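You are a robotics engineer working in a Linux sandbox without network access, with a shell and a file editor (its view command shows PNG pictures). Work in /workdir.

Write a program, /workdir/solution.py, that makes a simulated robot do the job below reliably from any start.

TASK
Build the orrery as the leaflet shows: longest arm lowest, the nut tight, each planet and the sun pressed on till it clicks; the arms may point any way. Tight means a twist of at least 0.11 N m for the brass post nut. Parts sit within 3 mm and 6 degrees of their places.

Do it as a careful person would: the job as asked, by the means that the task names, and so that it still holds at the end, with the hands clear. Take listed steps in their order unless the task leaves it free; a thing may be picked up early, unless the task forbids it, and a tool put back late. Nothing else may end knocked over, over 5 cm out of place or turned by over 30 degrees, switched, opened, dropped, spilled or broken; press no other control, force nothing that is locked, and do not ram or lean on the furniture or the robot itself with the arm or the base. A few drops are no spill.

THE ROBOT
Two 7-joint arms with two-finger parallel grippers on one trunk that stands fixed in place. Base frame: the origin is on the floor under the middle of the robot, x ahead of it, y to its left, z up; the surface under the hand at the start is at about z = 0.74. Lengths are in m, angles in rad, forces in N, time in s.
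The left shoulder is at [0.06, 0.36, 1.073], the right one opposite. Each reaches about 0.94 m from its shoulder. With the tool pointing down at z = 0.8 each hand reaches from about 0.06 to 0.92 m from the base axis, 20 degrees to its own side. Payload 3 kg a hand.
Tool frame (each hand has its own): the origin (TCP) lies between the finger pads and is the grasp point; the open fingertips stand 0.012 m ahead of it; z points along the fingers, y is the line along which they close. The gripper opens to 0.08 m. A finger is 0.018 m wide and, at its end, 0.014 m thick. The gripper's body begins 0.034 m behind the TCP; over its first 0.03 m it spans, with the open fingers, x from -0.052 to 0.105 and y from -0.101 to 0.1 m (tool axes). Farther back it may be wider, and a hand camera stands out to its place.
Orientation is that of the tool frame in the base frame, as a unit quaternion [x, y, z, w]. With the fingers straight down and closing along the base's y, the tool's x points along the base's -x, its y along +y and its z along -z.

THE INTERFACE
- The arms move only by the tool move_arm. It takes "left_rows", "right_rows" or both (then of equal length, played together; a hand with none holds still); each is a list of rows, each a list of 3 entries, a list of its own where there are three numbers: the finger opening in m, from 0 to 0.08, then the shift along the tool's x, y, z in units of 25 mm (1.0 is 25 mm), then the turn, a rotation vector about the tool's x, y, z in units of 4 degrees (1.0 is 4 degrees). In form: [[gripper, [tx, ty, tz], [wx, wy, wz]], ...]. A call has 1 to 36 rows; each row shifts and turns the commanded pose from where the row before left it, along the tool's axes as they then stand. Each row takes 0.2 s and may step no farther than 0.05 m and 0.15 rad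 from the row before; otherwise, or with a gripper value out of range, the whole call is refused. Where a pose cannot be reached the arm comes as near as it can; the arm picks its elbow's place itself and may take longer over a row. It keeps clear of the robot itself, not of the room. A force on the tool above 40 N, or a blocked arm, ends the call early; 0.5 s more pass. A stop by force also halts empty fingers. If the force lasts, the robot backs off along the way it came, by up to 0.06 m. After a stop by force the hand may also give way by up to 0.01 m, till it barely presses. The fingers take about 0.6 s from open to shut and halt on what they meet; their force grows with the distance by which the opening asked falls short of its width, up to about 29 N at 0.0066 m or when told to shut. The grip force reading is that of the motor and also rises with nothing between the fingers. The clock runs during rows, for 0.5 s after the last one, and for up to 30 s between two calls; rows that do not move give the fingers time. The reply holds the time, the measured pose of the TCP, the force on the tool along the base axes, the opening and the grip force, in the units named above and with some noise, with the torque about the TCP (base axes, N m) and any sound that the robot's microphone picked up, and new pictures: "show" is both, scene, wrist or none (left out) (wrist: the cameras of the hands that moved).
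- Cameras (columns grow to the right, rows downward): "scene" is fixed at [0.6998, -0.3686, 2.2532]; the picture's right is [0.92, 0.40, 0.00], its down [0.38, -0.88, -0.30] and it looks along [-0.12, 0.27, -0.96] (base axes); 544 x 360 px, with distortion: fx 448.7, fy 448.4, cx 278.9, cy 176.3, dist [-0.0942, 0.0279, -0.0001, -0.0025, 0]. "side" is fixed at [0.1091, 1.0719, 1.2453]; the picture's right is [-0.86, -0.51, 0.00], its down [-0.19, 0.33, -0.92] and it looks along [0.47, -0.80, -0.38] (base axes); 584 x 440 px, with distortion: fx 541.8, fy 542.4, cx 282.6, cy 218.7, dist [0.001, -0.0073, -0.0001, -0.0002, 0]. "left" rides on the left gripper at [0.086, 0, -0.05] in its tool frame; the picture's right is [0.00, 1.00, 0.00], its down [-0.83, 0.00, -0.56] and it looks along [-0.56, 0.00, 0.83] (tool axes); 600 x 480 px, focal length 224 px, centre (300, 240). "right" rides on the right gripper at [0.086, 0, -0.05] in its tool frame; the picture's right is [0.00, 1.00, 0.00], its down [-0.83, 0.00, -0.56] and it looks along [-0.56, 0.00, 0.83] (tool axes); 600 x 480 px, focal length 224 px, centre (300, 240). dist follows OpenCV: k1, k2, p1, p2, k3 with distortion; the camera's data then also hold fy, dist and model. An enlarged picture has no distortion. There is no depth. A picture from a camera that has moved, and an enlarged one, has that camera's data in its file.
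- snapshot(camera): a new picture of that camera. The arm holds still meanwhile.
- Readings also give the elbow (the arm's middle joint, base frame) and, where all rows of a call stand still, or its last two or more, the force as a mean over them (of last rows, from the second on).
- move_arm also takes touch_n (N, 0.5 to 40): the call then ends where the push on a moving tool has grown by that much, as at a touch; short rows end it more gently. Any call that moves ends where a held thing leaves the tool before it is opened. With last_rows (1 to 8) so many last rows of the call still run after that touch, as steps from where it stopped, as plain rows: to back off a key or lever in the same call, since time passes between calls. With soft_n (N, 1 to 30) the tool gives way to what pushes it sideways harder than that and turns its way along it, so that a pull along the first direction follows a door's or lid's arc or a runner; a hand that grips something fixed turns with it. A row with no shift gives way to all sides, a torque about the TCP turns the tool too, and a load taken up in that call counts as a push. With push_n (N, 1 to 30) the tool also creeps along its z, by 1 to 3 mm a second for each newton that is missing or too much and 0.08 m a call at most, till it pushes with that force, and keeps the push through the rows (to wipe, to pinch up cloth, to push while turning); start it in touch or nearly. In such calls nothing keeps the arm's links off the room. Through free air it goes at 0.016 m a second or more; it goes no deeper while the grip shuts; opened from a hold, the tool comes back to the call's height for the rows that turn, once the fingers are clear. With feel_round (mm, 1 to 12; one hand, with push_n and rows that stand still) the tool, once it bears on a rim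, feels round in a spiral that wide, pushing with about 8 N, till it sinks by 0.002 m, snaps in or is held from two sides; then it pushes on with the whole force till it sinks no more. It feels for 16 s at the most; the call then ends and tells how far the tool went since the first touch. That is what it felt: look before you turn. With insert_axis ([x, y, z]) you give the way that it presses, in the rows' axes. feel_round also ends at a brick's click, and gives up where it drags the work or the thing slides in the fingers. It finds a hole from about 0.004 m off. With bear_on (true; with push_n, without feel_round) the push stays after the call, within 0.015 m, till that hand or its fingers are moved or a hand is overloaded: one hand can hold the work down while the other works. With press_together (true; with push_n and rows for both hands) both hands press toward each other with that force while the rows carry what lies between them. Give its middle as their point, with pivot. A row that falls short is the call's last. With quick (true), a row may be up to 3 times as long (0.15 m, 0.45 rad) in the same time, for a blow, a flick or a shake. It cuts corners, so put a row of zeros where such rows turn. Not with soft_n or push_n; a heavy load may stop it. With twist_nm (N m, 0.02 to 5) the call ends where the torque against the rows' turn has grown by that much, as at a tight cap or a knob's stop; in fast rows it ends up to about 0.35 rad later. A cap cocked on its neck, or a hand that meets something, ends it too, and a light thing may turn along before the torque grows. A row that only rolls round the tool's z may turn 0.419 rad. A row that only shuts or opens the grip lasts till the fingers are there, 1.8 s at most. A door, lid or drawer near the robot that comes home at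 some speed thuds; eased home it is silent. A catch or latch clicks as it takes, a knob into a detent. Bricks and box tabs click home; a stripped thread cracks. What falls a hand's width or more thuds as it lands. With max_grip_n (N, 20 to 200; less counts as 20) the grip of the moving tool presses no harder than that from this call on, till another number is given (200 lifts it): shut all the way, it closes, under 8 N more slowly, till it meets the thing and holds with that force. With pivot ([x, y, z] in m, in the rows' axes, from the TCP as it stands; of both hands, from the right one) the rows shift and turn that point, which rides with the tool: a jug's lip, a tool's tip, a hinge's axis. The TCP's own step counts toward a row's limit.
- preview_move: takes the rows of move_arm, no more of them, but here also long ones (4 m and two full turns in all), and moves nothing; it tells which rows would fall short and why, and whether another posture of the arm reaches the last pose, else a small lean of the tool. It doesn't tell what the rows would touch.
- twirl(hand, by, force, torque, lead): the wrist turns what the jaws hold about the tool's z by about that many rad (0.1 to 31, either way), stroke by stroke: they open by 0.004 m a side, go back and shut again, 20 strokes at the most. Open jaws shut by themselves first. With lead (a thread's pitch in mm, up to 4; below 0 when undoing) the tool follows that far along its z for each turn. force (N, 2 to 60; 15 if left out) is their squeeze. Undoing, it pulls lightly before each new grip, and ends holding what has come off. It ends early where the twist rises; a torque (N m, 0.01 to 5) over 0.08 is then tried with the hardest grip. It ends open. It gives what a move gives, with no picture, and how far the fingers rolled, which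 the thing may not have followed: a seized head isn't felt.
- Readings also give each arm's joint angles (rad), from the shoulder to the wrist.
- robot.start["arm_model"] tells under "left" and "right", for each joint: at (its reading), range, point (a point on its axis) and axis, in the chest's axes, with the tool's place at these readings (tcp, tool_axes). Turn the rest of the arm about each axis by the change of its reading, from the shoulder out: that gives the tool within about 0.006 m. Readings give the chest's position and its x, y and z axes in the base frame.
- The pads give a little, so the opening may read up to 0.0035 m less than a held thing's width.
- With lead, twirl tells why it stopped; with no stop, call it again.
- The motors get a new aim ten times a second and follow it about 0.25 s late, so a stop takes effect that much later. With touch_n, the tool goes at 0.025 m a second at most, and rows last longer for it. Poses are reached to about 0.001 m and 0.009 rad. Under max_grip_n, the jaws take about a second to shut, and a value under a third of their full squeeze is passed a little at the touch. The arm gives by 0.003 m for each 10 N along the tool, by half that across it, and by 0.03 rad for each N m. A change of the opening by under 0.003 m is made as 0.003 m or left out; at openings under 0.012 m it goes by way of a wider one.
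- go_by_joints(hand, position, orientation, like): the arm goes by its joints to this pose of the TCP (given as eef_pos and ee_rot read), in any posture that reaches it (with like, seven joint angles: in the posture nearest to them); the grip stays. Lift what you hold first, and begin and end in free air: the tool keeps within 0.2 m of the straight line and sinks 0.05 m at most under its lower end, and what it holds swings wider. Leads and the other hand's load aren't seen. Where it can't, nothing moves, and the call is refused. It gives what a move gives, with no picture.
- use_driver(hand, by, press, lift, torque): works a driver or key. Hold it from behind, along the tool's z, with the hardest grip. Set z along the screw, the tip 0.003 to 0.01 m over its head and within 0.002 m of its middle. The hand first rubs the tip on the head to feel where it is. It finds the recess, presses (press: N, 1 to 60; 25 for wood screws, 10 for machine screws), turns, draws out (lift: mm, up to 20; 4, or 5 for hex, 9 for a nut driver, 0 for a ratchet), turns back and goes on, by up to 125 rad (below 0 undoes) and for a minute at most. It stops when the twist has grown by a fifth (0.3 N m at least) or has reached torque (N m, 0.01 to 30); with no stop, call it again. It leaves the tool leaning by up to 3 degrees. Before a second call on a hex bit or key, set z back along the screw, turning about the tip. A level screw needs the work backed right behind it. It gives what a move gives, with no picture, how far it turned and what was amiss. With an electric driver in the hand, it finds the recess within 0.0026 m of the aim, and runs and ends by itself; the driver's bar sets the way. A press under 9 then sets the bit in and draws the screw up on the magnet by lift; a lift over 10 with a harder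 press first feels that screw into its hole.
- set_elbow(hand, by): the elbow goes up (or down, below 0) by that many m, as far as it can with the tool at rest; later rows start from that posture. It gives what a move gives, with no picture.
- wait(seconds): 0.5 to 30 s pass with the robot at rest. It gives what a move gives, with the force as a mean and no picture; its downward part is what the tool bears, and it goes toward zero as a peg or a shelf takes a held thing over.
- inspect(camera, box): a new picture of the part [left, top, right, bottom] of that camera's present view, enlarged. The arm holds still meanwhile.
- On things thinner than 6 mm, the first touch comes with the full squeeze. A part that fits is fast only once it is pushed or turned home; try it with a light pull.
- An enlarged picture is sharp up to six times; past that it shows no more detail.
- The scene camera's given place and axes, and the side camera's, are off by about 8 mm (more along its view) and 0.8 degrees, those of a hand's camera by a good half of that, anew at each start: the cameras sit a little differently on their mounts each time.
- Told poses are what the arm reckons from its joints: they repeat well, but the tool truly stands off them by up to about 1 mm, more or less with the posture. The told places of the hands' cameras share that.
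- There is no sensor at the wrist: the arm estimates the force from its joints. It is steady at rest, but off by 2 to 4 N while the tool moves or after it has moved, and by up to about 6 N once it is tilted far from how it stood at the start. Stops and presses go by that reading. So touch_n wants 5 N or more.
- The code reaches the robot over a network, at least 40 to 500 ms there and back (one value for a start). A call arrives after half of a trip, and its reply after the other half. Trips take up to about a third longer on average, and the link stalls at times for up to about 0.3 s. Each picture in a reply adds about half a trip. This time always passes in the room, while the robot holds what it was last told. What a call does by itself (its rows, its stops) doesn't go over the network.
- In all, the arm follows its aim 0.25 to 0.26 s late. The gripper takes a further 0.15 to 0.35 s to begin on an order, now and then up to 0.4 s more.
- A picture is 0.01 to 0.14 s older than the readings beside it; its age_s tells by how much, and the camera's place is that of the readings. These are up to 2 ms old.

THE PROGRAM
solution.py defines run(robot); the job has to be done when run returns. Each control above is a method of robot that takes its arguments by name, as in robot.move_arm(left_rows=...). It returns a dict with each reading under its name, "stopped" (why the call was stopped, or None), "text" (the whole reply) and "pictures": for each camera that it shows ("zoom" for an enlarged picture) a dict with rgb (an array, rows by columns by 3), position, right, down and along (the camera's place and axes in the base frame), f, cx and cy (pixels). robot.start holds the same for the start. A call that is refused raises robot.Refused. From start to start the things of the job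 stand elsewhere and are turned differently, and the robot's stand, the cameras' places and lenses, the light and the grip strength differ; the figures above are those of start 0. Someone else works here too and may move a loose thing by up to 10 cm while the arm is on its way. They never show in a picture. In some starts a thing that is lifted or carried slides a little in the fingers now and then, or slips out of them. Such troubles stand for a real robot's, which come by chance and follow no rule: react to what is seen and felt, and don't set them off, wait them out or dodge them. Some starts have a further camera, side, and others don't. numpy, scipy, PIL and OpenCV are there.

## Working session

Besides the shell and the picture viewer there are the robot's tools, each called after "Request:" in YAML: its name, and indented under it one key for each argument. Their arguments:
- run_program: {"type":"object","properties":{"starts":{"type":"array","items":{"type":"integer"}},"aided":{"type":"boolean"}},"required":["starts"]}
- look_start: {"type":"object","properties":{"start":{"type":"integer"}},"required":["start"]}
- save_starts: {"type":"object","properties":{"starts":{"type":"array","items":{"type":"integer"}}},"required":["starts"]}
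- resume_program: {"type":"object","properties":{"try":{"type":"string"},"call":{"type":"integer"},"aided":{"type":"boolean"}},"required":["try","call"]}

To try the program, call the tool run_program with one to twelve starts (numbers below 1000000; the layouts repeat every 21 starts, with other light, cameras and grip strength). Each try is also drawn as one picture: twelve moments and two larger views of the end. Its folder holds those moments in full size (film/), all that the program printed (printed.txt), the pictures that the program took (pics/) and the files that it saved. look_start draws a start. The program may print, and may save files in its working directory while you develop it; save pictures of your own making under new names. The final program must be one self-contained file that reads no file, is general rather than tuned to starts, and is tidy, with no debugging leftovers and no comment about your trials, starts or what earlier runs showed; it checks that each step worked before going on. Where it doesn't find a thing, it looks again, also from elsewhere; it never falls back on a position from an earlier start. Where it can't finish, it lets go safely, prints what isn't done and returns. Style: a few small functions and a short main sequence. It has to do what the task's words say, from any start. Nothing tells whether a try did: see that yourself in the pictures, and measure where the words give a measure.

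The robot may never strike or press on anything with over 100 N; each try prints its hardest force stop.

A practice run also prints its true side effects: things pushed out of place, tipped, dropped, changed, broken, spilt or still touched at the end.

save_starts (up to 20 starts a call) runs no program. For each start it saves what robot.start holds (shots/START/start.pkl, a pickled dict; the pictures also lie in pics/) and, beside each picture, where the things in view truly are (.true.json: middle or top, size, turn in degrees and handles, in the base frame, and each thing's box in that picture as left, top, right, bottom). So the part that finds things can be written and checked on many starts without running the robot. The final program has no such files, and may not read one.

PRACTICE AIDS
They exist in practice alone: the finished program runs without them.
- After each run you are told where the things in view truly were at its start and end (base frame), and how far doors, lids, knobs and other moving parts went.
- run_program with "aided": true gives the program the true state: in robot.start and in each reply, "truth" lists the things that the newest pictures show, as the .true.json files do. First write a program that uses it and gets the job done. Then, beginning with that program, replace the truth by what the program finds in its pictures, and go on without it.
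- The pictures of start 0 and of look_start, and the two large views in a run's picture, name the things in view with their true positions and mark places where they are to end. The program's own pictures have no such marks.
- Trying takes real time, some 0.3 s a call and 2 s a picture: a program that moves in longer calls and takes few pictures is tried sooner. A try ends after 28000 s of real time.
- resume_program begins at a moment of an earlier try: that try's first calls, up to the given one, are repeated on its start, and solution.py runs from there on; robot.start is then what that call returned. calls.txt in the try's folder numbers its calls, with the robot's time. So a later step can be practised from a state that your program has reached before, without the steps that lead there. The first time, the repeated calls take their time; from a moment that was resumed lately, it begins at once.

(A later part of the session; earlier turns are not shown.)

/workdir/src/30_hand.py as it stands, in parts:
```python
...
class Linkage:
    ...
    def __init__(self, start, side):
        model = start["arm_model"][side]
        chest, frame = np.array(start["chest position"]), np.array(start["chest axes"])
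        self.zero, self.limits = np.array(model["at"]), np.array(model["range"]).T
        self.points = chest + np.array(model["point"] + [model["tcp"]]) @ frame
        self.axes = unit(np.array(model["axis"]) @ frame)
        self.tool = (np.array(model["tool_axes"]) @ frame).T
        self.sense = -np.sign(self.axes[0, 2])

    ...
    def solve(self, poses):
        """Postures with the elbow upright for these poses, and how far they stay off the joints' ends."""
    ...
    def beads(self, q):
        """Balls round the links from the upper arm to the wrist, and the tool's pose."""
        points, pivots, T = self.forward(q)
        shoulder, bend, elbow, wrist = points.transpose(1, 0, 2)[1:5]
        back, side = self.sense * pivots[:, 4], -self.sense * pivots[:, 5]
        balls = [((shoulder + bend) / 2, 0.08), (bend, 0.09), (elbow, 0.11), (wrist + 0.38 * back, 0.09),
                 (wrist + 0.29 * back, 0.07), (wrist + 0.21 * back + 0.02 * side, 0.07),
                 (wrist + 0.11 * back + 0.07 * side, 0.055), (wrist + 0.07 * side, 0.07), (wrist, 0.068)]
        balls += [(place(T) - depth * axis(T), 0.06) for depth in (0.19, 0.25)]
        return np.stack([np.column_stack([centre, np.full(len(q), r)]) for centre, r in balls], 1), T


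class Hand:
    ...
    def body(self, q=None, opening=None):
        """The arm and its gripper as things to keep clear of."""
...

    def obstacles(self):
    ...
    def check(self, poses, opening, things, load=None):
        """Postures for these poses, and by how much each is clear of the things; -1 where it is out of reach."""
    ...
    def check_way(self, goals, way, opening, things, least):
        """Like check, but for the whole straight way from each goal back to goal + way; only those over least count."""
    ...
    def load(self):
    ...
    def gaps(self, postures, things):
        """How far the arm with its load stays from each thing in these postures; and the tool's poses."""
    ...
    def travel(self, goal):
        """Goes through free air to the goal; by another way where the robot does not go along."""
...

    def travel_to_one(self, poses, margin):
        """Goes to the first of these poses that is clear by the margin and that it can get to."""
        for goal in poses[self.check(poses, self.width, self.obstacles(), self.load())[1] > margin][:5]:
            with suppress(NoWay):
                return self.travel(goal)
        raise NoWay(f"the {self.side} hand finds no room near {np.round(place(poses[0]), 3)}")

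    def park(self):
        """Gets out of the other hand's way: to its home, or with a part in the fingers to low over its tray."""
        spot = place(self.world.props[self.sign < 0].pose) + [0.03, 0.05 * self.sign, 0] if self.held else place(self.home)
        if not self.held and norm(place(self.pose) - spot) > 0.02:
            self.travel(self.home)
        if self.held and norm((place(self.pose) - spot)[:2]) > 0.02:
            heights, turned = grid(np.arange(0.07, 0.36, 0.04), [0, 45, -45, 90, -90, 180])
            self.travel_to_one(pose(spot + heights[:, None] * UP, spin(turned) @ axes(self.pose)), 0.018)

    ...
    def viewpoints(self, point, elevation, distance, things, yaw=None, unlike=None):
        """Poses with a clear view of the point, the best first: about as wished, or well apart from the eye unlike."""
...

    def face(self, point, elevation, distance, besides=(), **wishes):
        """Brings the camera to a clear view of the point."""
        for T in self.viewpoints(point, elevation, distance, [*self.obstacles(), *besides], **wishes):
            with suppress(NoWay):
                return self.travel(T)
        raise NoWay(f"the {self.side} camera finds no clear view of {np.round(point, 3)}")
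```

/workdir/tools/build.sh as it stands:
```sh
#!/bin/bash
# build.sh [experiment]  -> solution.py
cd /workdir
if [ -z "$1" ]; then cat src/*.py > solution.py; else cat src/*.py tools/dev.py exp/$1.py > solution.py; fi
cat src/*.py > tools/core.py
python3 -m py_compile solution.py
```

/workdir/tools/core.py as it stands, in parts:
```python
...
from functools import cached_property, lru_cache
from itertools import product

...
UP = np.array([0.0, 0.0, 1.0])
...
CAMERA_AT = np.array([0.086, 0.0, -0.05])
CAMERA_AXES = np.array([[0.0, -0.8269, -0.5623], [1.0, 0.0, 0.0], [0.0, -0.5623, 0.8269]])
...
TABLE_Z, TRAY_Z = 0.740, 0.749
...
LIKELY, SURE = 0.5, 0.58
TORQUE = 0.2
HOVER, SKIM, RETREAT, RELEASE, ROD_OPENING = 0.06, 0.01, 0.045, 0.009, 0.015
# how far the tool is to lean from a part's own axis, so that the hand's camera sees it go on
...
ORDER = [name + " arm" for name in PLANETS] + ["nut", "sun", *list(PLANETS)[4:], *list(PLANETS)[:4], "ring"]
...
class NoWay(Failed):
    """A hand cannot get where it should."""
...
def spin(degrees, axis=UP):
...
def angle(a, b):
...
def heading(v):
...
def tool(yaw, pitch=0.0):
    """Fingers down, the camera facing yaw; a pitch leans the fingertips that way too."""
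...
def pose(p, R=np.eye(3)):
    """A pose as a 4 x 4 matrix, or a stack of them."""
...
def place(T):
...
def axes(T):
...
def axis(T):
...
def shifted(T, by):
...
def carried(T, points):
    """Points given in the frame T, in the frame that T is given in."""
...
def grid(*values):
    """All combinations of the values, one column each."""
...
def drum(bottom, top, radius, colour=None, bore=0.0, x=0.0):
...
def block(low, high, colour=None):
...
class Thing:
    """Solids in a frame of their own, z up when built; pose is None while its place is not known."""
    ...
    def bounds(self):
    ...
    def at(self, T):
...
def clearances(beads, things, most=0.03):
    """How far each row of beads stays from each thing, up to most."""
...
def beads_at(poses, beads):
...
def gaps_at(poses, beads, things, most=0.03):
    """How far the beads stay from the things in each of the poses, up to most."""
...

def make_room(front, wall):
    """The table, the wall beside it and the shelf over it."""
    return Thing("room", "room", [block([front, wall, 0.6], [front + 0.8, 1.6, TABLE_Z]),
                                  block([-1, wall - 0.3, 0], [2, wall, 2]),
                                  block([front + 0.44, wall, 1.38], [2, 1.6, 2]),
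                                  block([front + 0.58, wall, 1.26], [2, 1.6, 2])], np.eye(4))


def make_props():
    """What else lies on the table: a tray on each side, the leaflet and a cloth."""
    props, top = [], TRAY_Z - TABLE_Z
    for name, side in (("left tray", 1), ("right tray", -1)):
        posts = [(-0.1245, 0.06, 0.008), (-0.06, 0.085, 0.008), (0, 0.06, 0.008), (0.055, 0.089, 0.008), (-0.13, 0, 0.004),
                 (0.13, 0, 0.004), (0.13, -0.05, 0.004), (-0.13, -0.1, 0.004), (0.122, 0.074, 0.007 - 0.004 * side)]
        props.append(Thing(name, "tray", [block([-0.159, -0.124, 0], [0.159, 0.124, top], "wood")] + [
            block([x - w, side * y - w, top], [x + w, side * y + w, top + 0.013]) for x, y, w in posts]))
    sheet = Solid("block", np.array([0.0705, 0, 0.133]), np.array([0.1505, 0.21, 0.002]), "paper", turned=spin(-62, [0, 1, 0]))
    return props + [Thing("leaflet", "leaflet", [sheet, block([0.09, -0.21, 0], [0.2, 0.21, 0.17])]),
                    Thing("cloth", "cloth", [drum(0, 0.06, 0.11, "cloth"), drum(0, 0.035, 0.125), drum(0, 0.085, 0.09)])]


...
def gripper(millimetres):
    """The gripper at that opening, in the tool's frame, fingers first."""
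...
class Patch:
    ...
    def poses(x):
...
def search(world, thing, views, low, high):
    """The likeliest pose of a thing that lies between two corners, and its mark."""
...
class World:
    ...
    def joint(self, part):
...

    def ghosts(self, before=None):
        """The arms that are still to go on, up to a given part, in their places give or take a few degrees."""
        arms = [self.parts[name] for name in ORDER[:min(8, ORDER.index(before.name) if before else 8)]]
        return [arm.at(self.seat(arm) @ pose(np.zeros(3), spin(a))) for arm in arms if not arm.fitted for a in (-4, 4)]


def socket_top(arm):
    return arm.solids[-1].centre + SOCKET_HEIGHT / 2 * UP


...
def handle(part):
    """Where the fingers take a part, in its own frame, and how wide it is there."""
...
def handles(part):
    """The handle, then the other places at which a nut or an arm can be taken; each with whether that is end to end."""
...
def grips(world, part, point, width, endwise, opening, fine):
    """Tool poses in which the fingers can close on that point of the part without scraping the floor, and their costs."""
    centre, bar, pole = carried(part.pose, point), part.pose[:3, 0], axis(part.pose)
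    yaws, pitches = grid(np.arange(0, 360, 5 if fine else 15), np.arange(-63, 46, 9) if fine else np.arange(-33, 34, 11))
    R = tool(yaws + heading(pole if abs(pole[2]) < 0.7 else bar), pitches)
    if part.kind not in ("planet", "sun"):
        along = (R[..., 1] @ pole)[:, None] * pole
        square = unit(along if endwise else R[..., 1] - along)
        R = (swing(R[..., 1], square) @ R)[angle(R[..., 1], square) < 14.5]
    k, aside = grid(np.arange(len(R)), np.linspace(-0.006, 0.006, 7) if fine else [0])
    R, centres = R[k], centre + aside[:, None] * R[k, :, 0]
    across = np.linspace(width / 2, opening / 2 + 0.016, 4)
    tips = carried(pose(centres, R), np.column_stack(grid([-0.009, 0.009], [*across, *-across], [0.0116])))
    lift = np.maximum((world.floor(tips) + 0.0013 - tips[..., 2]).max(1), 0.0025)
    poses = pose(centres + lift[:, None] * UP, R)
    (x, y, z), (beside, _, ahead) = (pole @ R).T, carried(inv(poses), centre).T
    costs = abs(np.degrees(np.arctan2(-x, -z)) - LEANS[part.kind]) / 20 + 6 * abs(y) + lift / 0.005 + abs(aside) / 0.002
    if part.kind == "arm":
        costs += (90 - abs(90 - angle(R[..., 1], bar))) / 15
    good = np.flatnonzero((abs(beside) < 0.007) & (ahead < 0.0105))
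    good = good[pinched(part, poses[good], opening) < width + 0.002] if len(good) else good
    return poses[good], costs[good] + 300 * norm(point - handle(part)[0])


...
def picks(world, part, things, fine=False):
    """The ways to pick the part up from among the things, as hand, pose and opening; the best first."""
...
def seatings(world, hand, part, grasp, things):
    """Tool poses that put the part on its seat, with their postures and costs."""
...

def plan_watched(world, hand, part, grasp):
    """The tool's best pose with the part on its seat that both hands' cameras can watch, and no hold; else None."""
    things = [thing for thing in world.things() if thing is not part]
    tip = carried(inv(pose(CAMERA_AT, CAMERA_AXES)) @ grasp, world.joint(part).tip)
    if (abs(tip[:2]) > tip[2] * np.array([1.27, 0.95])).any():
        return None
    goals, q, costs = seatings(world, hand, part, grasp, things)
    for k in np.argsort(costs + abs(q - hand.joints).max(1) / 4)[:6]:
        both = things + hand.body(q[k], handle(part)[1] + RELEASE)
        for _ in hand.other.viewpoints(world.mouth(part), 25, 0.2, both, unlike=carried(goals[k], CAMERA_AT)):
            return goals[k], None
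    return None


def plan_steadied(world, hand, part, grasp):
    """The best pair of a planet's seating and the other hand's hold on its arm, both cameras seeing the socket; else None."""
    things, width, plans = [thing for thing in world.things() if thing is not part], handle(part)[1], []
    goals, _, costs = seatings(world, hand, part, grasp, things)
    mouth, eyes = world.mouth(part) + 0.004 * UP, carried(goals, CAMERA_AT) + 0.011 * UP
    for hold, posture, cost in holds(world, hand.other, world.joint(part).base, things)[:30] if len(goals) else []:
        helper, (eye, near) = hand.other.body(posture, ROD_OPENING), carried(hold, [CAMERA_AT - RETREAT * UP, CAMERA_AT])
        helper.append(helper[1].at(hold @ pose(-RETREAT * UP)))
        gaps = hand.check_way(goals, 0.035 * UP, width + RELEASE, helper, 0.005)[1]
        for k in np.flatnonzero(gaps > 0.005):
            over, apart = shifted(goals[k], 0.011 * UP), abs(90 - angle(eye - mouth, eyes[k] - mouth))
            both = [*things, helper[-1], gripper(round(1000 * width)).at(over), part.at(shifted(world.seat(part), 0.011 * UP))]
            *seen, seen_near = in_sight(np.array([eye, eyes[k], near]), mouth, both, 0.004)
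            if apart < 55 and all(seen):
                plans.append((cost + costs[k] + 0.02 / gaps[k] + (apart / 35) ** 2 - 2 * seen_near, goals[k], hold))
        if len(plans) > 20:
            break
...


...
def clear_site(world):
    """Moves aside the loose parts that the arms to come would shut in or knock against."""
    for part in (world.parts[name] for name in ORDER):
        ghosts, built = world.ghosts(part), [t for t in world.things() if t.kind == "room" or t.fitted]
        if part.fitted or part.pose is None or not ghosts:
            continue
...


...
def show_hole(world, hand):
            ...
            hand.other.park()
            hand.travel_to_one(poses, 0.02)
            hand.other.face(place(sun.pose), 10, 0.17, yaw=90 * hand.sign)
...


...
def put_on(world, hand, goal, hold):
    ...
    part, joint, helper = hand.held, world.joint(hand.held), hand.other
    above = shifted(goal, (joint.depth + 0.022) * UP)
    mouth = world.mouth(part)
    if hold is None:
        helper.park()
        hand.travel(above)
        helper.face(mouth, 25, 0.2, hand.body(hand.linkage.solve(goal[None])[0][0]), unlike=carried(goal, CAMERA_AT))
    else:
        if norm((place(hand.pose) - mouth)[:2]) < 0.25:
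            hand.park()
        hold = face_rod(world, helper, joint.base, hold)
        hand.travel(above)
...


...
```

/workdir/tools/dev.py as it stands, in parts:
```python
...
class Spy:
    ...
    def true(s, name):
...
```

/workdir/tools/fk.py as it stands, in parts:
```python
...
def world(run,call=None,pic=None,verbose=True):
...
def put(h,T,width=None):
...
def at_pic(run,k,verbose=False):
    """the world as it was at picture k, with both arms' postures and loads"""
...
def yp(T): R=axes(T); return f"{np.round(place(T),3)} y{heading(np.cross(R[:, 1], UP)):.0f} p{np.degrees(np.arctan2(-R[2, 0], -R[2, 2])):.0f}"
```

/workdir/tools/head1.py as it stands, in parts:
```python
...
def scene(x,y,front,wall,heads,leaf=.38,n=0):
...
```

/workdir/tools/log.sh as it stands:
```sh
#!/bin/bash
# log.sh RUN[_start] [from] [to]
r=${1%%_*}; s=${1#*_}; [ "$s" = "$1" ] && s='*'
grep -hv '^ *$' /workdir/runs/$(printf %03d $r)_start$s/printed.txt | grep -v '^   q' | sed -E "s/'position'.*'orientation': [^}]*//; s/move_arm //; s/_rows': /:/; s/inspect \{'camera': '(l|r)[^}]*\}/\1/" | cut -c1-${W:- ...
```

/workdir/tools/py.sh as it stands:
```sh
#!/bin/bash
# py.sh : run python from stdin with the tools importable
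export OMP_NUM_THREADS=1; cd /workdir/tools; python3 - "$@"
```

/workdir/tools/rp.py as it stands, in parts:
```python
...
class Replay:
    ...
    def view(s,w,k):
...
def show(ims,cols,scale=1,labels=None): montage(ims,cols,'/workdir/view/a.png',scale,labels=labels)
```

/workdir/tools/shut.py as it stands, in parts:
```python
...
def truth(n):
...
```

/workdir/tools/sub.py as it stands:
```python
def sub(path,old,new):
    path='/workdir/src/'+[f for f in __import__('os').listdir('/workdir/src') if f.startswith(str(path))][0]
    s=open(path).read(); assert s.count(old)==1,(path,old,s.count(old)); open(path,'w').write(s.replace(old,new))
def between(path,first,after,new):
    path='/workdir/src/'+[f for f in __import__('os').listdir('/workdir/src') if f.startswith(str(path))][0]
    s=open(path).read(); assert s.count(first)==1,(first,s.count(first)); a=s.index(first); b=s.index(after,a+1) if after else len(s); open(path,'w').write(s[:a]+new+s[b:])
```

View /workdir/view/a.png

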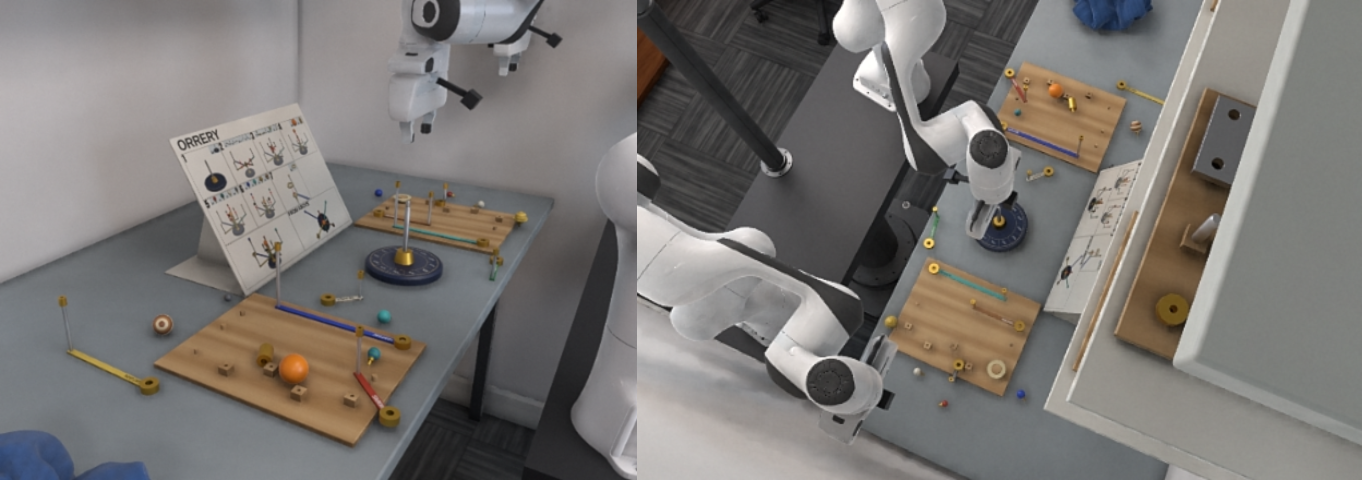

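```bash
cd /workdir && tools/py.sh <<'E'
from sub import *
import json,glob,numpy as np,cv2
c=json.load(open(glob.glob('/workdir/shots/0/pics/*scene.json')[0]))
K=np.array([[c['f'],0,c['cx']],[0,c['fy'],c['cy']],[0,0,1]])
for name,p in (('mast',(777,162)),('plate corner',(957,65)),('plate edge',(842,285)),('back',(838,40))):
    u=cv2.undistortPoints(np.array([[[(p[0]-637)*.75,p[1]*.75]]],float),K,np.array(c['dist']))[0,0]
    d=u[0]*np.array(c['right'])+u[1]*np.array(c['down'])+np.array(c['along']); print(name,np.round(np.array(c['position'])+d*(0.74-c['position'][2])/d[2],3))
sub(30,'''        balls = [((shoulder + bend) / 2, 0.08), (bend, 0.09), (elbow, 0.11), (wrist + 0.38 * back, 0.09),
                 (wrist + 0.29 * back, 0.07), (wrist + 0.21 * back + 0.02 * side, 0.07),
                 (wrist + 0.11 * back + 0.07 * side, 0.055), (wrist + 0.07 * side, 0.07), (wrist, 0.068)]
''','''        balls = [(shoulder + part * (bend - shoulder), 0.09) for part in (0.25, 0.5, 0.75, 1)]
        balls += [(shoulder + aside * pivots[:, 1], 0.095) for aside in (-0.05, 0.05)]
        balls += [(elbow, 0.11), (wrist + 0.38 * back, 0.09), (wrist + 0.29 * back, 0.07),
                  (wrist + 0.21 * back + 0.02 * side, 0.07), (wrist + 0.11 * back + 0.07 * side, 0.055),
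                  (wrist + 0.07 * side, 0.07), (wrist, 0.068)]
''')
E
tools/build.sh; tools/py.sh <<'E'
from fk import *
out=[]
mast=Thing('mast','room',[drum(0.7,2,0.04,x=-0.13)],np.eye(4))
for s in (10,11,14,15,16,17,18,42,45):
    w=world('56_%d'%s)
    for k,e in w.d['looks'].items():
        if k%2: continue
        h=getattr(w,e['side']); h.joints,h.width=e['own']; h.other.joints,h.other.width=e['other']
        for g in w.hands:
            G=g.gaps(g.joints[None],[g.other.body()[0],mast,w.room])[0][:,0]; out.append((*np.round(1000*G),s,k,g.sign))
out=np.array(out)
for c in range(3): print(out[np.argsort(out[:,c])[:40:5]][:,[c,3,4,5]].astype(int).tolist())
E
```

```text
mast [-0.163  0.002  0.74 ]
plate corner [0.17 0.48 0.74]
plate edge [ 0.171 -0.235  0.74 ]
back [-0.197  0.422  0.74 ]
[[15, 17, 272, 1], [17, 17, 276, 1], [20, 45, 240, -1], [21, 45, 236, 1], [22, 17, 134, 1], [23, 45, 70, 1], [23, 15, 166, -1], [25, 18, 110, -1]]
[[-3, 42, 296, 1], [-2, 42, 268, 1], [30, 45, 328, 1], [30, 45, 332, -1], [30, 45, 322, 1], [30, 45, 326, -1], [30, 45, 316, 1], [30, 45, 304, -1]]
[[6, 15, 296, -1], [11, 17, 284, -1], [13, 18, 342, -1], [14, 45, 328, -1], [14, 45, 322, -1], [14, 17, 318, -1], [15, 15, 308, 1], [16, 15, 318, 1]]
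```

```bash
cd /workdir && tools/py.sh <<'E'
from sub import *
between(15,"def make_room(front, wall):","def make_props():",'''def make_room(front, wall):
    """The table, the wall beside it, the shelf over it, and the robot's own platform and mast."""
    return Thing("room", "room", [block([front, wall, 0.6], [front + 0.8, 1.6, TABLE_Z]),
                                  block([-1, wall - 0.3, 0], [2, wall, 2]),
                                  block([front + 0.44, wall, 1.38], [2, 1.6, 2]),
                                  block([front + 0.58, wall, 1.26], [2, 1.6, 2]),
                                  block([-0.2, -0.48, 0.6], [0.17, 0.48, TABLE_Z]), drum(0.6, 2, 0.03, x=-0.163)], np.eye(4))


''')
between(60,"def plan_watched(","def plan_steadied(",'''def watchpoints(world, hand, part, goal, besides):
    """Where the other hand can watch from, among these things, while the part comes down till the tool is at the goal."""
    way = shifted(goal, np.array([[0], [world.joint(part).depth + LEAD_IN]]) * UP)
    bodies = [thing for q in hand.linkage.solve(way)[0] for thing in hand.body(q, handle(part)[1] + RELEASE)]
    return hand.other.viewpoints(world.mouth(part), 25, 0.2, besides + bodies, unlike=carried(goal, CAMERA_AT))


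def plan_watched(world, hand, part, grasp):
    """The tool's best pose with the part on its seat that both hands' cameras can watch, and no hold; else None."""
    things = [thing for thing in world.things() if thing is not part]
    tip = carried(inv(pose(CAMERA_AT, CAMERA_AXES)) @ grasp, world.joint(part).tip)
    if (abs(tip[:2]) > tip[2] * np.array([1.27, 0.95])).any():
        return None
    goals, q, costs = seatings(world, hand, part, grasp, things)
    for goal in goals[np.argsort(costs + abs(q - hand.joints).max(1) / 4)[:6]]:
        lifted = part.at(shifted(goal, (world.joint(part).depth + LEAD_IN) * UP) @ grasp)
        for _ in watchpoints(world, hand, part, goal, things + [lifted]):
            return goal, None
    return None


''')
sub(10,"HOVER, SKIM, RETREAT, RELEASE, ROD_OPENING = 0.06, 0.01, 0.045, 0.009, 0.015","HOVER, LEAD_IN, SKIM, RETREAT, RELEASE, ROD_OPENING = 0.06, 0.022, 0.01, 0.045, 0.009, 0.015")
sub(70,'''    above = shifted(goal, (joint.depth + 0.022) * UP)
    mouth = world.mouth(part)
    if hold is None:
        helper.park()
        hand.travel(above)
        helper.face(mouth, 25, 0.2, hand.body(hand.linkage.solve(goal[None])[0][0]), unlike=carried(goal, CAMERA_AT))
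    else:
        if norm((place(hand.pose) - mouth)[:2]) < 0.25:
            hand.park()
''','''    above = shifted(goal, (joint.depth + LEAD_IN) * UP)
    if hold is None:
        helper.park()
        hand.travel(above)
        helper.travel_to_one(watchpoints(world, hand, part, goal, world.things()))
    else:
        hand.park()
''')
between(30,"    def travel_to_one(","    def park(",'''    def travel_to_one(self, poses):
        """Goes to the first of these poses that it can get to."""
        for goal in islice(poses, 6):
            with suppress(NoWay):
                return self.travel(goal)
        raise NoWay(f"the {self.side} hand finds no room")

    def roomy(self, poses):
        """Those of the poses in which the hand and its load are well clear of everything."""
        return poses[self.check(poses, self.width, self.obstacles(), self.load())[1] > 0.018]

''')
sub(30,"self.travel_to_one(pose(spot + heights[:, None] * UP, spin(turned) @ axes(self.pose)), 0.018)","self.travel_to_one(self.roomy(pose(spot + heights[:, None] * UP, spin(turned) @ axes(self.pose))))")
sub(70,"hand.travel_to_one(poses, 0.02)","hand.travel_to_one(hand.roomy(poses))")
between(30,"    def face(self,","\n\n#" if 0 else None,'''    def face(self, point, elevation, distance, **wishes):
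        """Brings the camera to a clear view of the point."""
        self.travel_to_one(self.viewpoints(point, elevation, distance, self.obstacles(), **wishes))


''')
sub(10,"from itertools import product","from itertools import islice, product")
E
tools/build.sh; grep -n "besides\|travel_to_one" src/*.py
tools/py.sh <<'E'
from fk import *
import time
for run,k,side in (('56_18',163,'left'),('56_14',140,'right'),('56_14',141,'right')):
    w=at_pic(run,k,True); h=getattr(w,side); t=time.time()
    plan=plan_watched(w,h,h.held,h.grasp); print(run,plan and yp(plan[0]),round(time.time()-t,1))
    if plan:
        goal=plan[0]; part=h.held; h.other.park(); h.travel(shifted(goal,(w.joint(part).depth+LEAD_IN)*UP))
        h.other.travel_to_one(watchpoints(w,h,part,goal,w.things())); print(round(time.time()-t,1))
w=at_pic('56_15',248,True); put(w.left,w.left.home); w.right.width=0.03; t=time.time()
w.right.travel(pose([.455,.176,.816],tool(134,-33))); print(round(time.time()-t,1))
E
```

```text
src/30_hand.py:215:    def travel_to_one(self, poses):
src/30_hand.py:233:            self.travel_to_one(self.roomy(pose(spot + heights[:, None] * UP, spin(turned) @ axes(self.pose))))
src/30_hand.py:289:        self.travel_to_one(self.viewpoints(point, elevation, distance, self.obstacles(), **wishes))
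src/60_planning.py:160:def watchpoints(world, hand, part, goal, besides):
src/60_planning.py:164:    return hand.other.viewpoints(world.mouth(part), 25, 0.2, besides + bodies, unlike=carried(goal, CAMERA_AT))
src/70_steps.py:89:            hand.travel_to_one(hand.roomy(poses))
src/70_steps.py:246:        helper.travel_to_one(watchpoints(world, hand, part, goal, world.things()))
56_18 None 1.8
56_14 [0.666 0.11  0.898] y-130 p0 4.7
   left [0.568 0.274 1.197] y0 p-5 [ 0.1 -0.1  0.   1.8  0.   1.5  0.2]
   left [0.34 0.38 1.12] y0 p-0 [-0.1 -0.9  0.   2.7  0.   1.3 -0.1]
   right [ 0.699 -0.193  0.969] y-24 p0 [ 0.3  0.4 -0.   1.7  0.   1.   0.7]
   right [ 0.708 -0.133  0.967] y27 p-0 [ 0.3  0.5 -0.   1.6  0.   1.  -0.1]
   right [ 0.709 -0.072  0.963] y78 p-0 [ 0.4  0.6 -0.   1.5  0.   1.1 -0.9]
   right [ 0.703 -0.01   0.958] y129 p-0 [ 0.5  0.7 -0.   1.4  0.   1.1 -1.7]
   right [0.688 0.051 0.951] y179 p0 [ 0.6  0.8 -0.   1.2  0.   1.1 -2.6]
   right [0.666 0.11  0.944] y-130 p0 [ 0.7  0.9  0.   1.1  0.   1.2 -3.4]
   left [0.418 0.308 1.098] y-36 p12 [-0.1 -0.5  0.   2.5  0.5  1.3 -0.9]
   left [0.52  0.266 1.065] y-71 p50 [-0.1 -0.1  0.   2.4  1.   1.3 -1.6]
   left [0.629 0.265 0.994] y-75 p74 [-0.1  0.3  0.   2.2  1.5  1.3 -2.4]
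   left [0.664 0.205 0.984] y-75 p74 [-0.   0.4  0.   2.1  1.6  1.2 -2.4]
6.6
56_14 [0.667 0.109 0.898] y-130 p0 4.7
   left [0.553 0.279 1.18 ] y22 p-4 [ 0.1 -0.2  0.   2.   0.1  1.4  0.5]
   left [0.34 0.38 1.12] y0 p-0 [-0.1 -0.9  0.   2.7  0.   1.3 -0.1]
   right [ 0.699 -0.194  0.969] y-24 p0 [ 0.3  0.4 -0.   1.7  0.   1.   0.7]
   right [ 0.708 -0.133  0.966] y27 p-0 [ 0.4  0.5 -0.   1.6  0.   1.  -0.1]
   right [ 0.709 -0.072  0.962] y78 p-0 [ 0.4  0.6 -0.   1.5  0.   1.1 -0.9]
   right [ 0.703 -0.01   0.957] y129 p-0 [ 0.5  0.7 -0.   1.3  0.   1.1 -1.8]
   right [0.689 0.051 0.951] y179 p0 [ 0.6  0.8 -0.   1.2  0.   1.1 -2.6]
   right [0.667 0.109 0.944] y-130 p0 [ 0.7  0.9  0.   1.1  0.   1.2 -3.4]
   left [0.419 0.308 1.099] y-36 p12 [-0.1 -0.5  0.   2.5  0.5  1.3 -0.9]
   left [0.521 0.265 1.066] y-71 p50 [-0.1 -0.1  0.   2.4  1.   1.3 -1.6]
   left [0.63  0.265 0.994] y-75 p74 [-0.1  0.3  0.   2.2  1.5  1.3 -2.4]
   left [0.665 0.204 0.984] y-75 p74 [-0.   0.4  0.   2.1  1.6  1.2 -2.4]
6.5
   right [ 0.34 -0.38  1.16] y-0 p0 [-0.1 -0.9  0.   2.6 -0.   1.4 -0.1]
   right [ 0.51  -0.254  1.165] y43 p-9 [ 0.3 -0.3  0.   2.1 -0.2  1.4 -0.4]
   right [ 0.594 -0.006  1.045] y88 p-21 [ 0.7  0.4  0.   1.6 -0.4  1.3 -0.7]
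   right [0.49  0.237 0.826] y134 p-33 [ 1.1  1.   0.   1.1 -0.6  1.2 -1. ]
   right [0.455 0.176 0.816] y134 p-33 [ 1.1  0.8  0.   1.6 -0.6  1.1 -0.9]
1.1
```

```bash
cd /workdir && tools/story.sh 56_49 | cut -c1-700; grep "close earth" runs/056_start49/printed.txt | sort | uniq -c | head -5; tools/py.sh <<'E'
from fk import *
from rp import Replay,show
w=world('56_49'); e=w.parts['earth']
print(w.corner,[np.round(place(p.pose),3) for p in w.props],np.round(place(w.stand.pose),3))
print(np.round(place(e.pose),3),np.round(axis(e.pose),2))
for k,st in sorted(w.d['states'].items())[:2]: print(k,np.round(np.array(st['parts']['earth'][0])[:3,3],3))
R=Replay('56_49'); k=max(R.d['looks']); W=R.world(k)
show([R.view(W,j).rgb for j in (k-1,k)],2)
E
```

```text
STOCK missing [] |neptune arm 59 LAID |uranus arm 114 |saturn arm 146 |jupiter arm 177 |mars arm 220 |earth arm 258 |venus arm 289 |mercury arm 323 |nut 354 LAID |sun 422 |mars 480 |earth 537 14x !no hand gets at earth. RSS 384 CPU 582 FAILED Failed('the earth would not go on') 
      1 close earth True 0.66 [0.842 0.093 0.749] 67
      1 close earth True 0.66 [0.843 0.093 0.748] 68
      1 close earth True 0.66 [0.843 0.093 0.749] 68
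      1 close earth True 0.66 [0.844 0.094 0.747] 69
      1 close earth True 0.68 [0.843 0.093 0.748] 71
[ 0.484 -0.628  0.74 ] [array([0.703, 0.342, 0.74 ]), array([ 0.704, -0.301,  0.74 ]), array([0.885, 0.042, 0.74 ]), array([0.693, 0.746, 0.74 ])] [0.714 0.04  0.74 ]
[0.843 0.093 0.749] [0.01 0.93 0.38]
59 [0.842 0.092 0.748]
114 [0.842 0.092 0.748]
```

View /workdir/view/a.png

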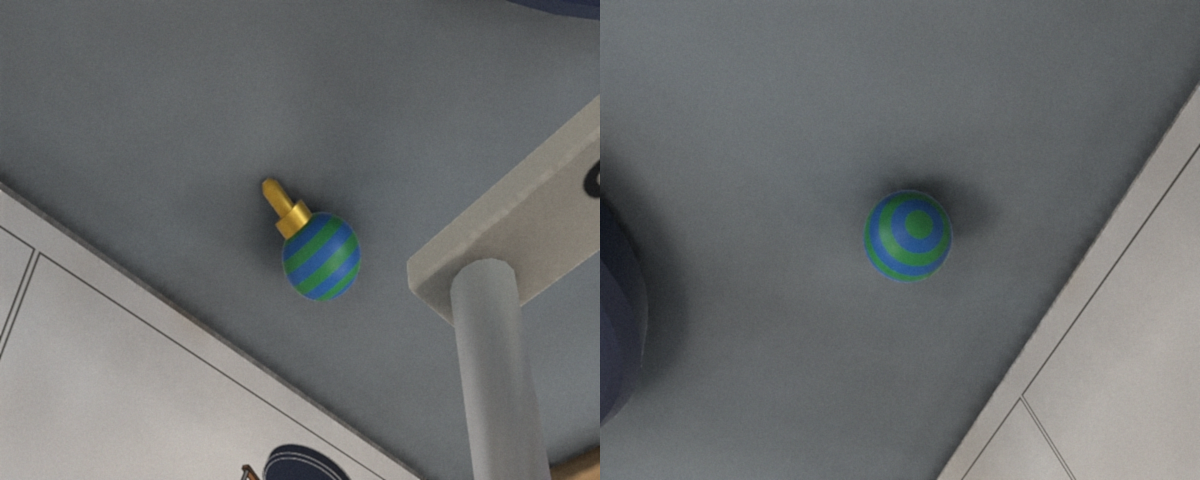

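```bash
cd /workdir && tools/py.sh <<'E'
from fk import *
import time
w=world('56_49'); e=w.parts['earth']; T=w.things()
def n(things): return len(picks(w,e,things)),len(picks(w,e,things,True))
print('all',n(T))
for drop in (['sun'],['sun','nut'],['sun','nut','mars'],['venus arm'],['mars arm'],['mars'],['leaflet'],['mercury arm']):
    print(drop,n([t for t in T if t.name not in drop]))
P=picks(w,e,[t for t in T if t.name not in('sun','nut','mars')]); print([(h.side,yp(G)) for h,G,o in P][:6])
w=world('56_49',59); e=w.parts['earth']
g=w.ghosts(e); built=[t for t in w.things() if t.kind=='room' or t.fitted]
print(gaps_at(shifted(e.pose, np.arange(0, 0.13, 0.005)[:, None] * UP), e.beads, g, 0.12).min(),len(picks(w,e,built+g)),len(picks(w,e,built+g+w.props+[w.stand])),len(picks(w,e,w.things())))
E
```

```text
all (0, 0)
['sun'] (0, 1)
['sun', 'nut'] (0, 1)
['sun', 'nut', 'mars'] (0, 1)
['venus arm'] (0, 0)
['mars arm'] (0, 0)
['mars'] (0, 0)
['leaflet'] (4, 43)
['mercury arm'] (0, 0)
[]
0.06871594980472441 8 0 0
```

```bash
cd /workdir && tools/py.sh <<'E'
from fk import *
from collections import Counter
for call in (59,None):
    w=world('56_49',call); e=w.parts['earth']; T=[t for t in w.things() if t is not e]
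    grip=handles(e)[0]; op=grip[1]+0.009
    poses,costs=grips(w,e,*grip,op,True); B=gripper(round(1000*op)).beads
    G=clearances(beads_at(poses,B),T); ok=G.min(0)>0
    print(len(poses),ok.sum(),Counter(T[k].name for k in G.argmin(0)[~ok]).most_common(5))
    for h in w.hands:
        q,room=h.linkage.solve(poses[ok]); L=clearances(h.linkage.beads(q)[0],T); r=room>0.06
        good=r&(L.min(0)>0)
        g=h.check_way(poses[ok],HOVER*UP,op,w.things(),0.0003)[1]
        print(h.side,r.sum(),good.sum(),Counter(T[k].name for k in L.argmin(0)[r&~good]).most_common(3),(g>0.0003).sum(),sorted({yp(P).split('] ')[1] for P in poses[ok][good]})[:400:4])
E
```

```text
3111 82 [('leaflet', 2508), ('room', 375), ('stand', 134), ('neptune arm', 12)]
left 54 31 [('stand', 22), ('mars arm', 1)] 24 ['y-22 p27', 'y-42 p27', 'y138 p-36', 'y153 p-27']
right 0 0 [] 0 []
2931 9 [('leaflet', 2295), ('room', 365), ('venus arm', 184), ('stand', 39), ('uranus', 17)]
left 8 0 [('sun', 8)] 0 []
right 0 0 [] 0 []
```

```bash
cd /workdir && tools/py.sh <<'E'
from sub import *
between(50,"    def ghosts(self","\n\ndef socket_top",'''    def planned(self, part):
        """The pose that a part is to have, once all below it is on."""
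        return part.pose if part.fitted or part is self.stand else self.planned(self.joint(part).base) @ self.joint(part).seat

    def ghosts(self, before=None):
        """The parts that are still to go on, up to a given one, in their places; the arms give or take a few degrees."""
        parts = [self.parts[name] for name in ORDER[:ORDER.index(before.name) if before else None]]
        return [part.at(self.planned(part) @ pose(np.zeros(3), spin(turned))) for part in parts if not part.fitted
                for turned in ((-4, 4) if part.kind == "arm" else (0,))]
''')
sub(70,'''        ghosts, built = world.ghosts(part), [t for t in world.things() if t.kind == "room" or t.fitted]
''','''        ghosts, built = world.ghosts(part), [thing for thing in world.things() if thing.fitted or thing.name not in ORDER]
''')
sub(70,'''"""Moves aside the loose parts that the arms to come would shut in or knock against."""''','''"""Moves aside the loose parts that the parts to come would shut in or knock against."""''')
sub(60,'''    yaws, pitches = grid(np.arange(0, 360, 5 if fine else 15), np.arange(-63, 46, 9) if fine else np.arange(-33, 34, 11))
    R = tool(yaws + heading(pole if abs(pole[2]) < 0.7 else bar), pitches)
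    if part.kind not in ("planet", "sun"):
''','''    yaws, pitches, rolls = grid(np.arange(0, 360, 5 if fine else 15), np.arange(-63, 46, 9) if fine else np.arange(-33, 34, 11),
                                [0, -9, 9] if fine and part.kind in ("planet", "sun") else [0])
    R = tool(yaws + heading(pole if abs(pole[2]) < 0.7 else bar), pitches) @ spin(rolls, [1, 0, 0])
    if part.kind not in ("planet", "sun"):
''')
E
tools/build.sh; tools/py.sh <<'E'
from fk import *
from collections import Counter
import time
w=world('56_49'); e=w.parts['earth']; T=[t for t in w.things() if t is not e]
t=time.time(); P=picks(w,e,w.things(),True); print(len(P),[(h.side,yp(G)) for h,G,o in P][:6],time.time()-t)
grip=handles(e)[0]; op=grip[1]+0.009
poses,costs=grips(w,e,*grip,op,True); B=gripper(round(1000*op)).beads
ok=gaps_at(poses,B,T)>0; h=w.left
q,room=h.linkage.solve(poses[ok]); L=clearances(h.linkage.beads(q)[0],T); 
print([(yp(p).split('] ')[1],round(1000*l),round(r,2)) for p,l,r in zip(poses[ok],L.min(0),room)][::2])
for call in sorted(w.d['states'])[:1]:
    w=world('56_49',call)
    for part in (w.parts[n] for n in ORDER):
        ghosts, built = w.ghosts(part), [t for t in w.things() if t.fitted or t.name not in ORDER]
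        if not ghosts: continue
        gap = gaps_at(shifted(part.pose, np.arange(0, 0.13, 0.005)[:, None] * UP), part.beads, ghosts, 0.12).min()
        if gap<0.12: print(part.name,round(gap,3),len(picks(w,part,built+ghosts)))
E
```

```text
0 [] 2.324049949645996
[('y129 p-45', -3, np.float64(0.54)), ('y134 p-45', -14, np.float64(0.54)), ('y134 p-36', -33, np.float64(0.18)), ('y139 p-45', -25, np.float64(0.53)), ('y144 p-45', -37, np.float64(0.49)), ('y29 p9', -50, np.float64(-1.0))]
mars arm 0.022 276
earth arm 0.097 270
earth 0.069 0
uranus -0.012 0
saturn 0.039 38
```

```bash
cd /workdir && tools/py.sh <<'E'
from sub import *
sub(30,"balls += [(place(T) - depth * axis(T), 0.06) for depth in (0.19, 0.25)]","balls += [(place(T) - depth * axis(T), 0.053) for depth in (0.185, 0.22, 0.255)]")
E
tools/build.sh
tools/py.sh <<'E'
from rp import *
import glob
rows=[]
for f in sorted(glob.glob('/workdir/runs/05[4-6]_start*/log.pkl')):
    d=pickle.load(open(f,'rb')); run=f.split('/')[-2].replace('start','')[1:]
    if not d['states']: continue
    st=d['states'][min(d['states'])]['parts']; out=[]
    for n,(T,_) in st.items():
        if n.endswith('arm') and T is not None and angle(T[:3,2],UP)>5: out.append('%s p%d r%d'%(n[:3],np.degrees(np.arcsin(T[2,0])),np.degrees(np.arcsin(T[2,1]))))
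    print(run,out,end='; ')
E
cat tools/det1.py; sed -n 1,40p tools/sv.py
```

```text
54_2 ['ven p-6 r3']; 54_3 ['ven p-7 r2']; 54_4 []; 55_0 []; 55_12 ['sat p-3 r-86', 'ear p-5 r12', 'ven p-9 r0']; 55_13 ['sat p5 r0']; 55_22 []; 55_24 ['ven p-7 r2']; 55_25 []; 55_5 []; 55_6 []; 55_7 []; 55_8 []; 55_9 []; 56_10 []; 56_11 ['ven p-8 r-5']; 56_14 []; 56_15 ['mar p7 r-1']; 56_16 []; 56_17 []; 56_18 []; 56_20 []; 56_42 []; 56_45 ['ven p-7 r2']; 56_49 []; from sv import *
import time,core
run=int(sys.argv[1])
for n in [int(a) for a in sys.argv[2:]]:
    w=load(n,run); w.unseen=[]; V=w.S; t=time.time(); find_props(w,V)
    out=[]; ims=[]; search0=search
    def spy(w,p,V,lo,hi):
        T,mark=search0(w,p,V,lo,hi); q=p.at(T); e=error(w,q)
        out.append(f"{p.name[:3]}{'A'*(p.kind=='arm')} {mark:.2f}"+(f" {e[0]:.0f}/{e[1]:.0f}" if e and (e[0]>4 or abs(e[1])>15) else ''))
        v=max(V,key=lambda v:v.inside(v.pixel(place(T)),15)-norm(v.eye-place(T)))
        if not e or e[0]>4 or abs(e[1])>15: ims.append(crop(v,q,px=160))
        return T,mark
    core.search=spy; find_parts(w,V,[p for p in w.parts.values() if p is not w.stand])
    print(n,' | '.join(out),f'{time.time()-t:.0f}s',flush=True)
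    montage(ims,10,f'/workdir/view/det{n}.png')
from rl import *
class Stub:
    def __init__(s,start): s.start=start
def load(n,run=38,name='survey.pkl'):
    d=pickle.load(open(rundir(f'{run}_{n}')+'/'+name,'rb')); w=World(Stub(d['start'])); V=[]
    for h in w.hands: h.mount,h.cast=d['mount'][h.side],d['cast'][h.side]
    for e in d['views']:
        h=w.left if e['side']=='left' else w.right
        (h.joints,h.width),(h.other.joints,h.other.width)=e['own'],e['other']; V.append(View(e['picture'],h,e['point'])); V[-1].tag=e['tag']; V[-1].point=e['point']
    w.corner=d['corner']; w.room=make_room(*w.corner[:2]); w.truth=d['truth']; w.V=V; w.d=d
    w.S=[v for v in V[2:] if v.tag=='stock' and abs(v.point[2]-TABLE_Z)<1e-6]
    return w
def ortho(w,views=None,z=0.745,res=0.002):
    X,Y=np.meshgrid(w.corner[0]+np.arange(.66,-.06,-res),w.corner[1]+np.arange(1.5,-0.04,-res),indexing='ij'); P=np.dstack([X,Y,X*0+z])
    out=np.zeros(X.shape+(3,),np.uint8); best=np.full(X.shape,9.)
    for v in views or w.S:
        u=v.pixel(P); d=np.where(v.inside(u),norm(P-v.eye,axis=-1),9); m=d<best; out[m]=sample(v.rgb,u)[m]; best=np.minimum(best,d)
    out[int(.66/res),::5]=out[::5,int(1.5/res)]=(255,0,255)
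    return out
def overlay(view,things,scale=1):
    return draw(view,[carried(t.pose,c)[wt>0] for t in things for c,wt in Patch(t,np.zeros(3)).outline(view,[])],scale)
def crop(view,thing,px=260,about=None,span=None,things=()):
    p=carried(thing.pose,thing.bounds.centre if about is None else about); u=view.pixel(p); half=max(24,(span/2 if span else 1.2*norm(thing.bounds.half))*view.f/((p-view.eye)@view.axes[:,2])); k=px/2/half
    M=np.array([[k,0,px/2-k*u[0]],[0,k,px/2-k*u[1]]]); im=cv2.warpAffine(view.rgb,M,(px,px),flags=cv2.INTER_CUBIC)
    for t in (thing,*things):
      for c,wt in Patch(t,np.zeros(3)).outline(view,[]):
        for q in view.pixel(carried(t.pose,c))[wt>0]: cv2.circle(im,tuple(np.round((q*k+M[:,2])*16).astype(int)),10,(255,0,255),-1,cv2.LINE_AA,4)
    return im
def error(w,part):
    """Distance between the truth's middle and that of the found pose, and the tilts."""
    key=part.name.split()[0]+(' arm' if part.kind=='arm' else ' ball' if part.kind=='planet' else '')
    t=[t for n,t in w.truth.items() if n.endswith(key)]
    if not t: return None
    return 1000*norm(carried(part.pose,part.bounds.centre)-t[0]['centre']), angle(axis(part.pose),UP)-t[0]['tilt']
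```

Request:
save_starts:
  starts: [20]

```text
shots/20: start.pkl, pics/000_scene.true.json, pics/000_right.true.json, pics/000_left.true.json, pics/000_side.true.json
```

```bash
cd /workdir && cat > tools/stock.py <<'E'
"""stock.py RUN... : replays the far search on a run's survey; errors against shots/ truth"""
from rp import *
import time,core,glob,json
def survey_of(run):
    R=Replay(run); L=R.d['looks']; ks=[k for k in sorted(L) if 2<k<16 and abs(L[k]['point'][2]-TABLE_Z)<1e-6]
    first=min(k for k in L if L[k]['state']['parts']['neptune arm'][0] is not None or L[k]['state']['parts']['sun'][0] is not None)
    w=R.world(first); V=[R.view(w,k) for k in ks]
    for p in w.parts.values():
        if p is not w.stand: p.pose=None
    w.truth={}
    for f in glob.glob('/workdir/shots/%d/pics/*.true.json'%(int(run.split('_')[1])%21)):
        j=json.load(open(f))
        for t in (j if isinstance(j,list) else j.get('things',j.get('truth'))): w.truth[t['name']]=t
    return R,w,V
def far(w,part,V): return search(w,part,V,w.corner+[-0.03,0.01,0],w.corner+[0.68,1.35,0])
def off(w,q):
    key=q.name.split()[0]+(' arm' if q.kind=='arm' else ' ball' if q.kind=='planet' else '')
    t=[t for n,t in w.truth.items() if n.endswith(key) or key=='ring' and n.endswith('ring')]
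    return 1000*norm(carried(q.pose,q.bounds.centre)-t[0].get('centre',t[0].get('middle'))) if t else -1
if __name__=='__main__':
  for run in sys.argv[1:]:
    R,w,V=survey_of(run); t=time.time(); out=[]
    for part in sorted([p for p in w.parts.values() if p is not w.stand],key=lambda p:-norm(p.bounds.half) if p.kind!='nut' else -0.026):
        T,mark=far(w,part,V); e=off(w,part.at(T)); part.pose=T if mark>LIKELY and e<15 else None
        if mark<0.72 or e>8: out.append(f"{part.name[:3]}{'A'*(part.kind=='arm')} {mark:.2f}"+(f"!{e:.0f}" if e>8 else '?' if e<0 else ''))
    print(run,' | '.join(out),f'{time.time()-t:.0f}s',flush=True)
E
cd tools; head -c 600 ../shots/20/pics/*scene.true.json; echo; (python3 stock.py 56_20 56_10 56_11 56_14 56_15 56_16 > /tmp/s1.txt 2>&1 &) ; python3 stock.py 56_17 56_18 56_42 56_45 56_49 55_12 > /tmp/s2.txt 2>&1; sleep 20; cat /tmp/s1.txt /tmp/s2.txt
```

```text
{"time_s": 0.0, "things": [{"name": "orrery stand", "centre": [0.639, 0.095, 0.811], "size": [0.15, 0.15, 0.141], "yaw": 165.0, "tilt": 0, "foot_top_z": [0.74, 0.881]}, {"name": "blue neptune arm", "centre": [0.571, 0.339, 0.808], "size": [0.241, 0.025, 0.118], "yaw": -1.0, "tilt": 0, "foot_top_z": [0.749, 0.867], "box": [184, 179, 217, 256]}, {"name": "teal uranus arm", "centre": [0.567, -0.128, 0.802], "size": [0.217, 0.025, 0.107], "yaw": -2.0, "tilt": 0, "foot_top_z": [0.749, 0.856], "box": [315, 124, 347, 192]}, {"name": "yellow saturn arm", "centre": [0.647, 0.388, 0.796], "size": [0.182
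Still running in the background as job /tmp/bash_jobs.1000/3be0b1457fd2 (pid 16716).
```

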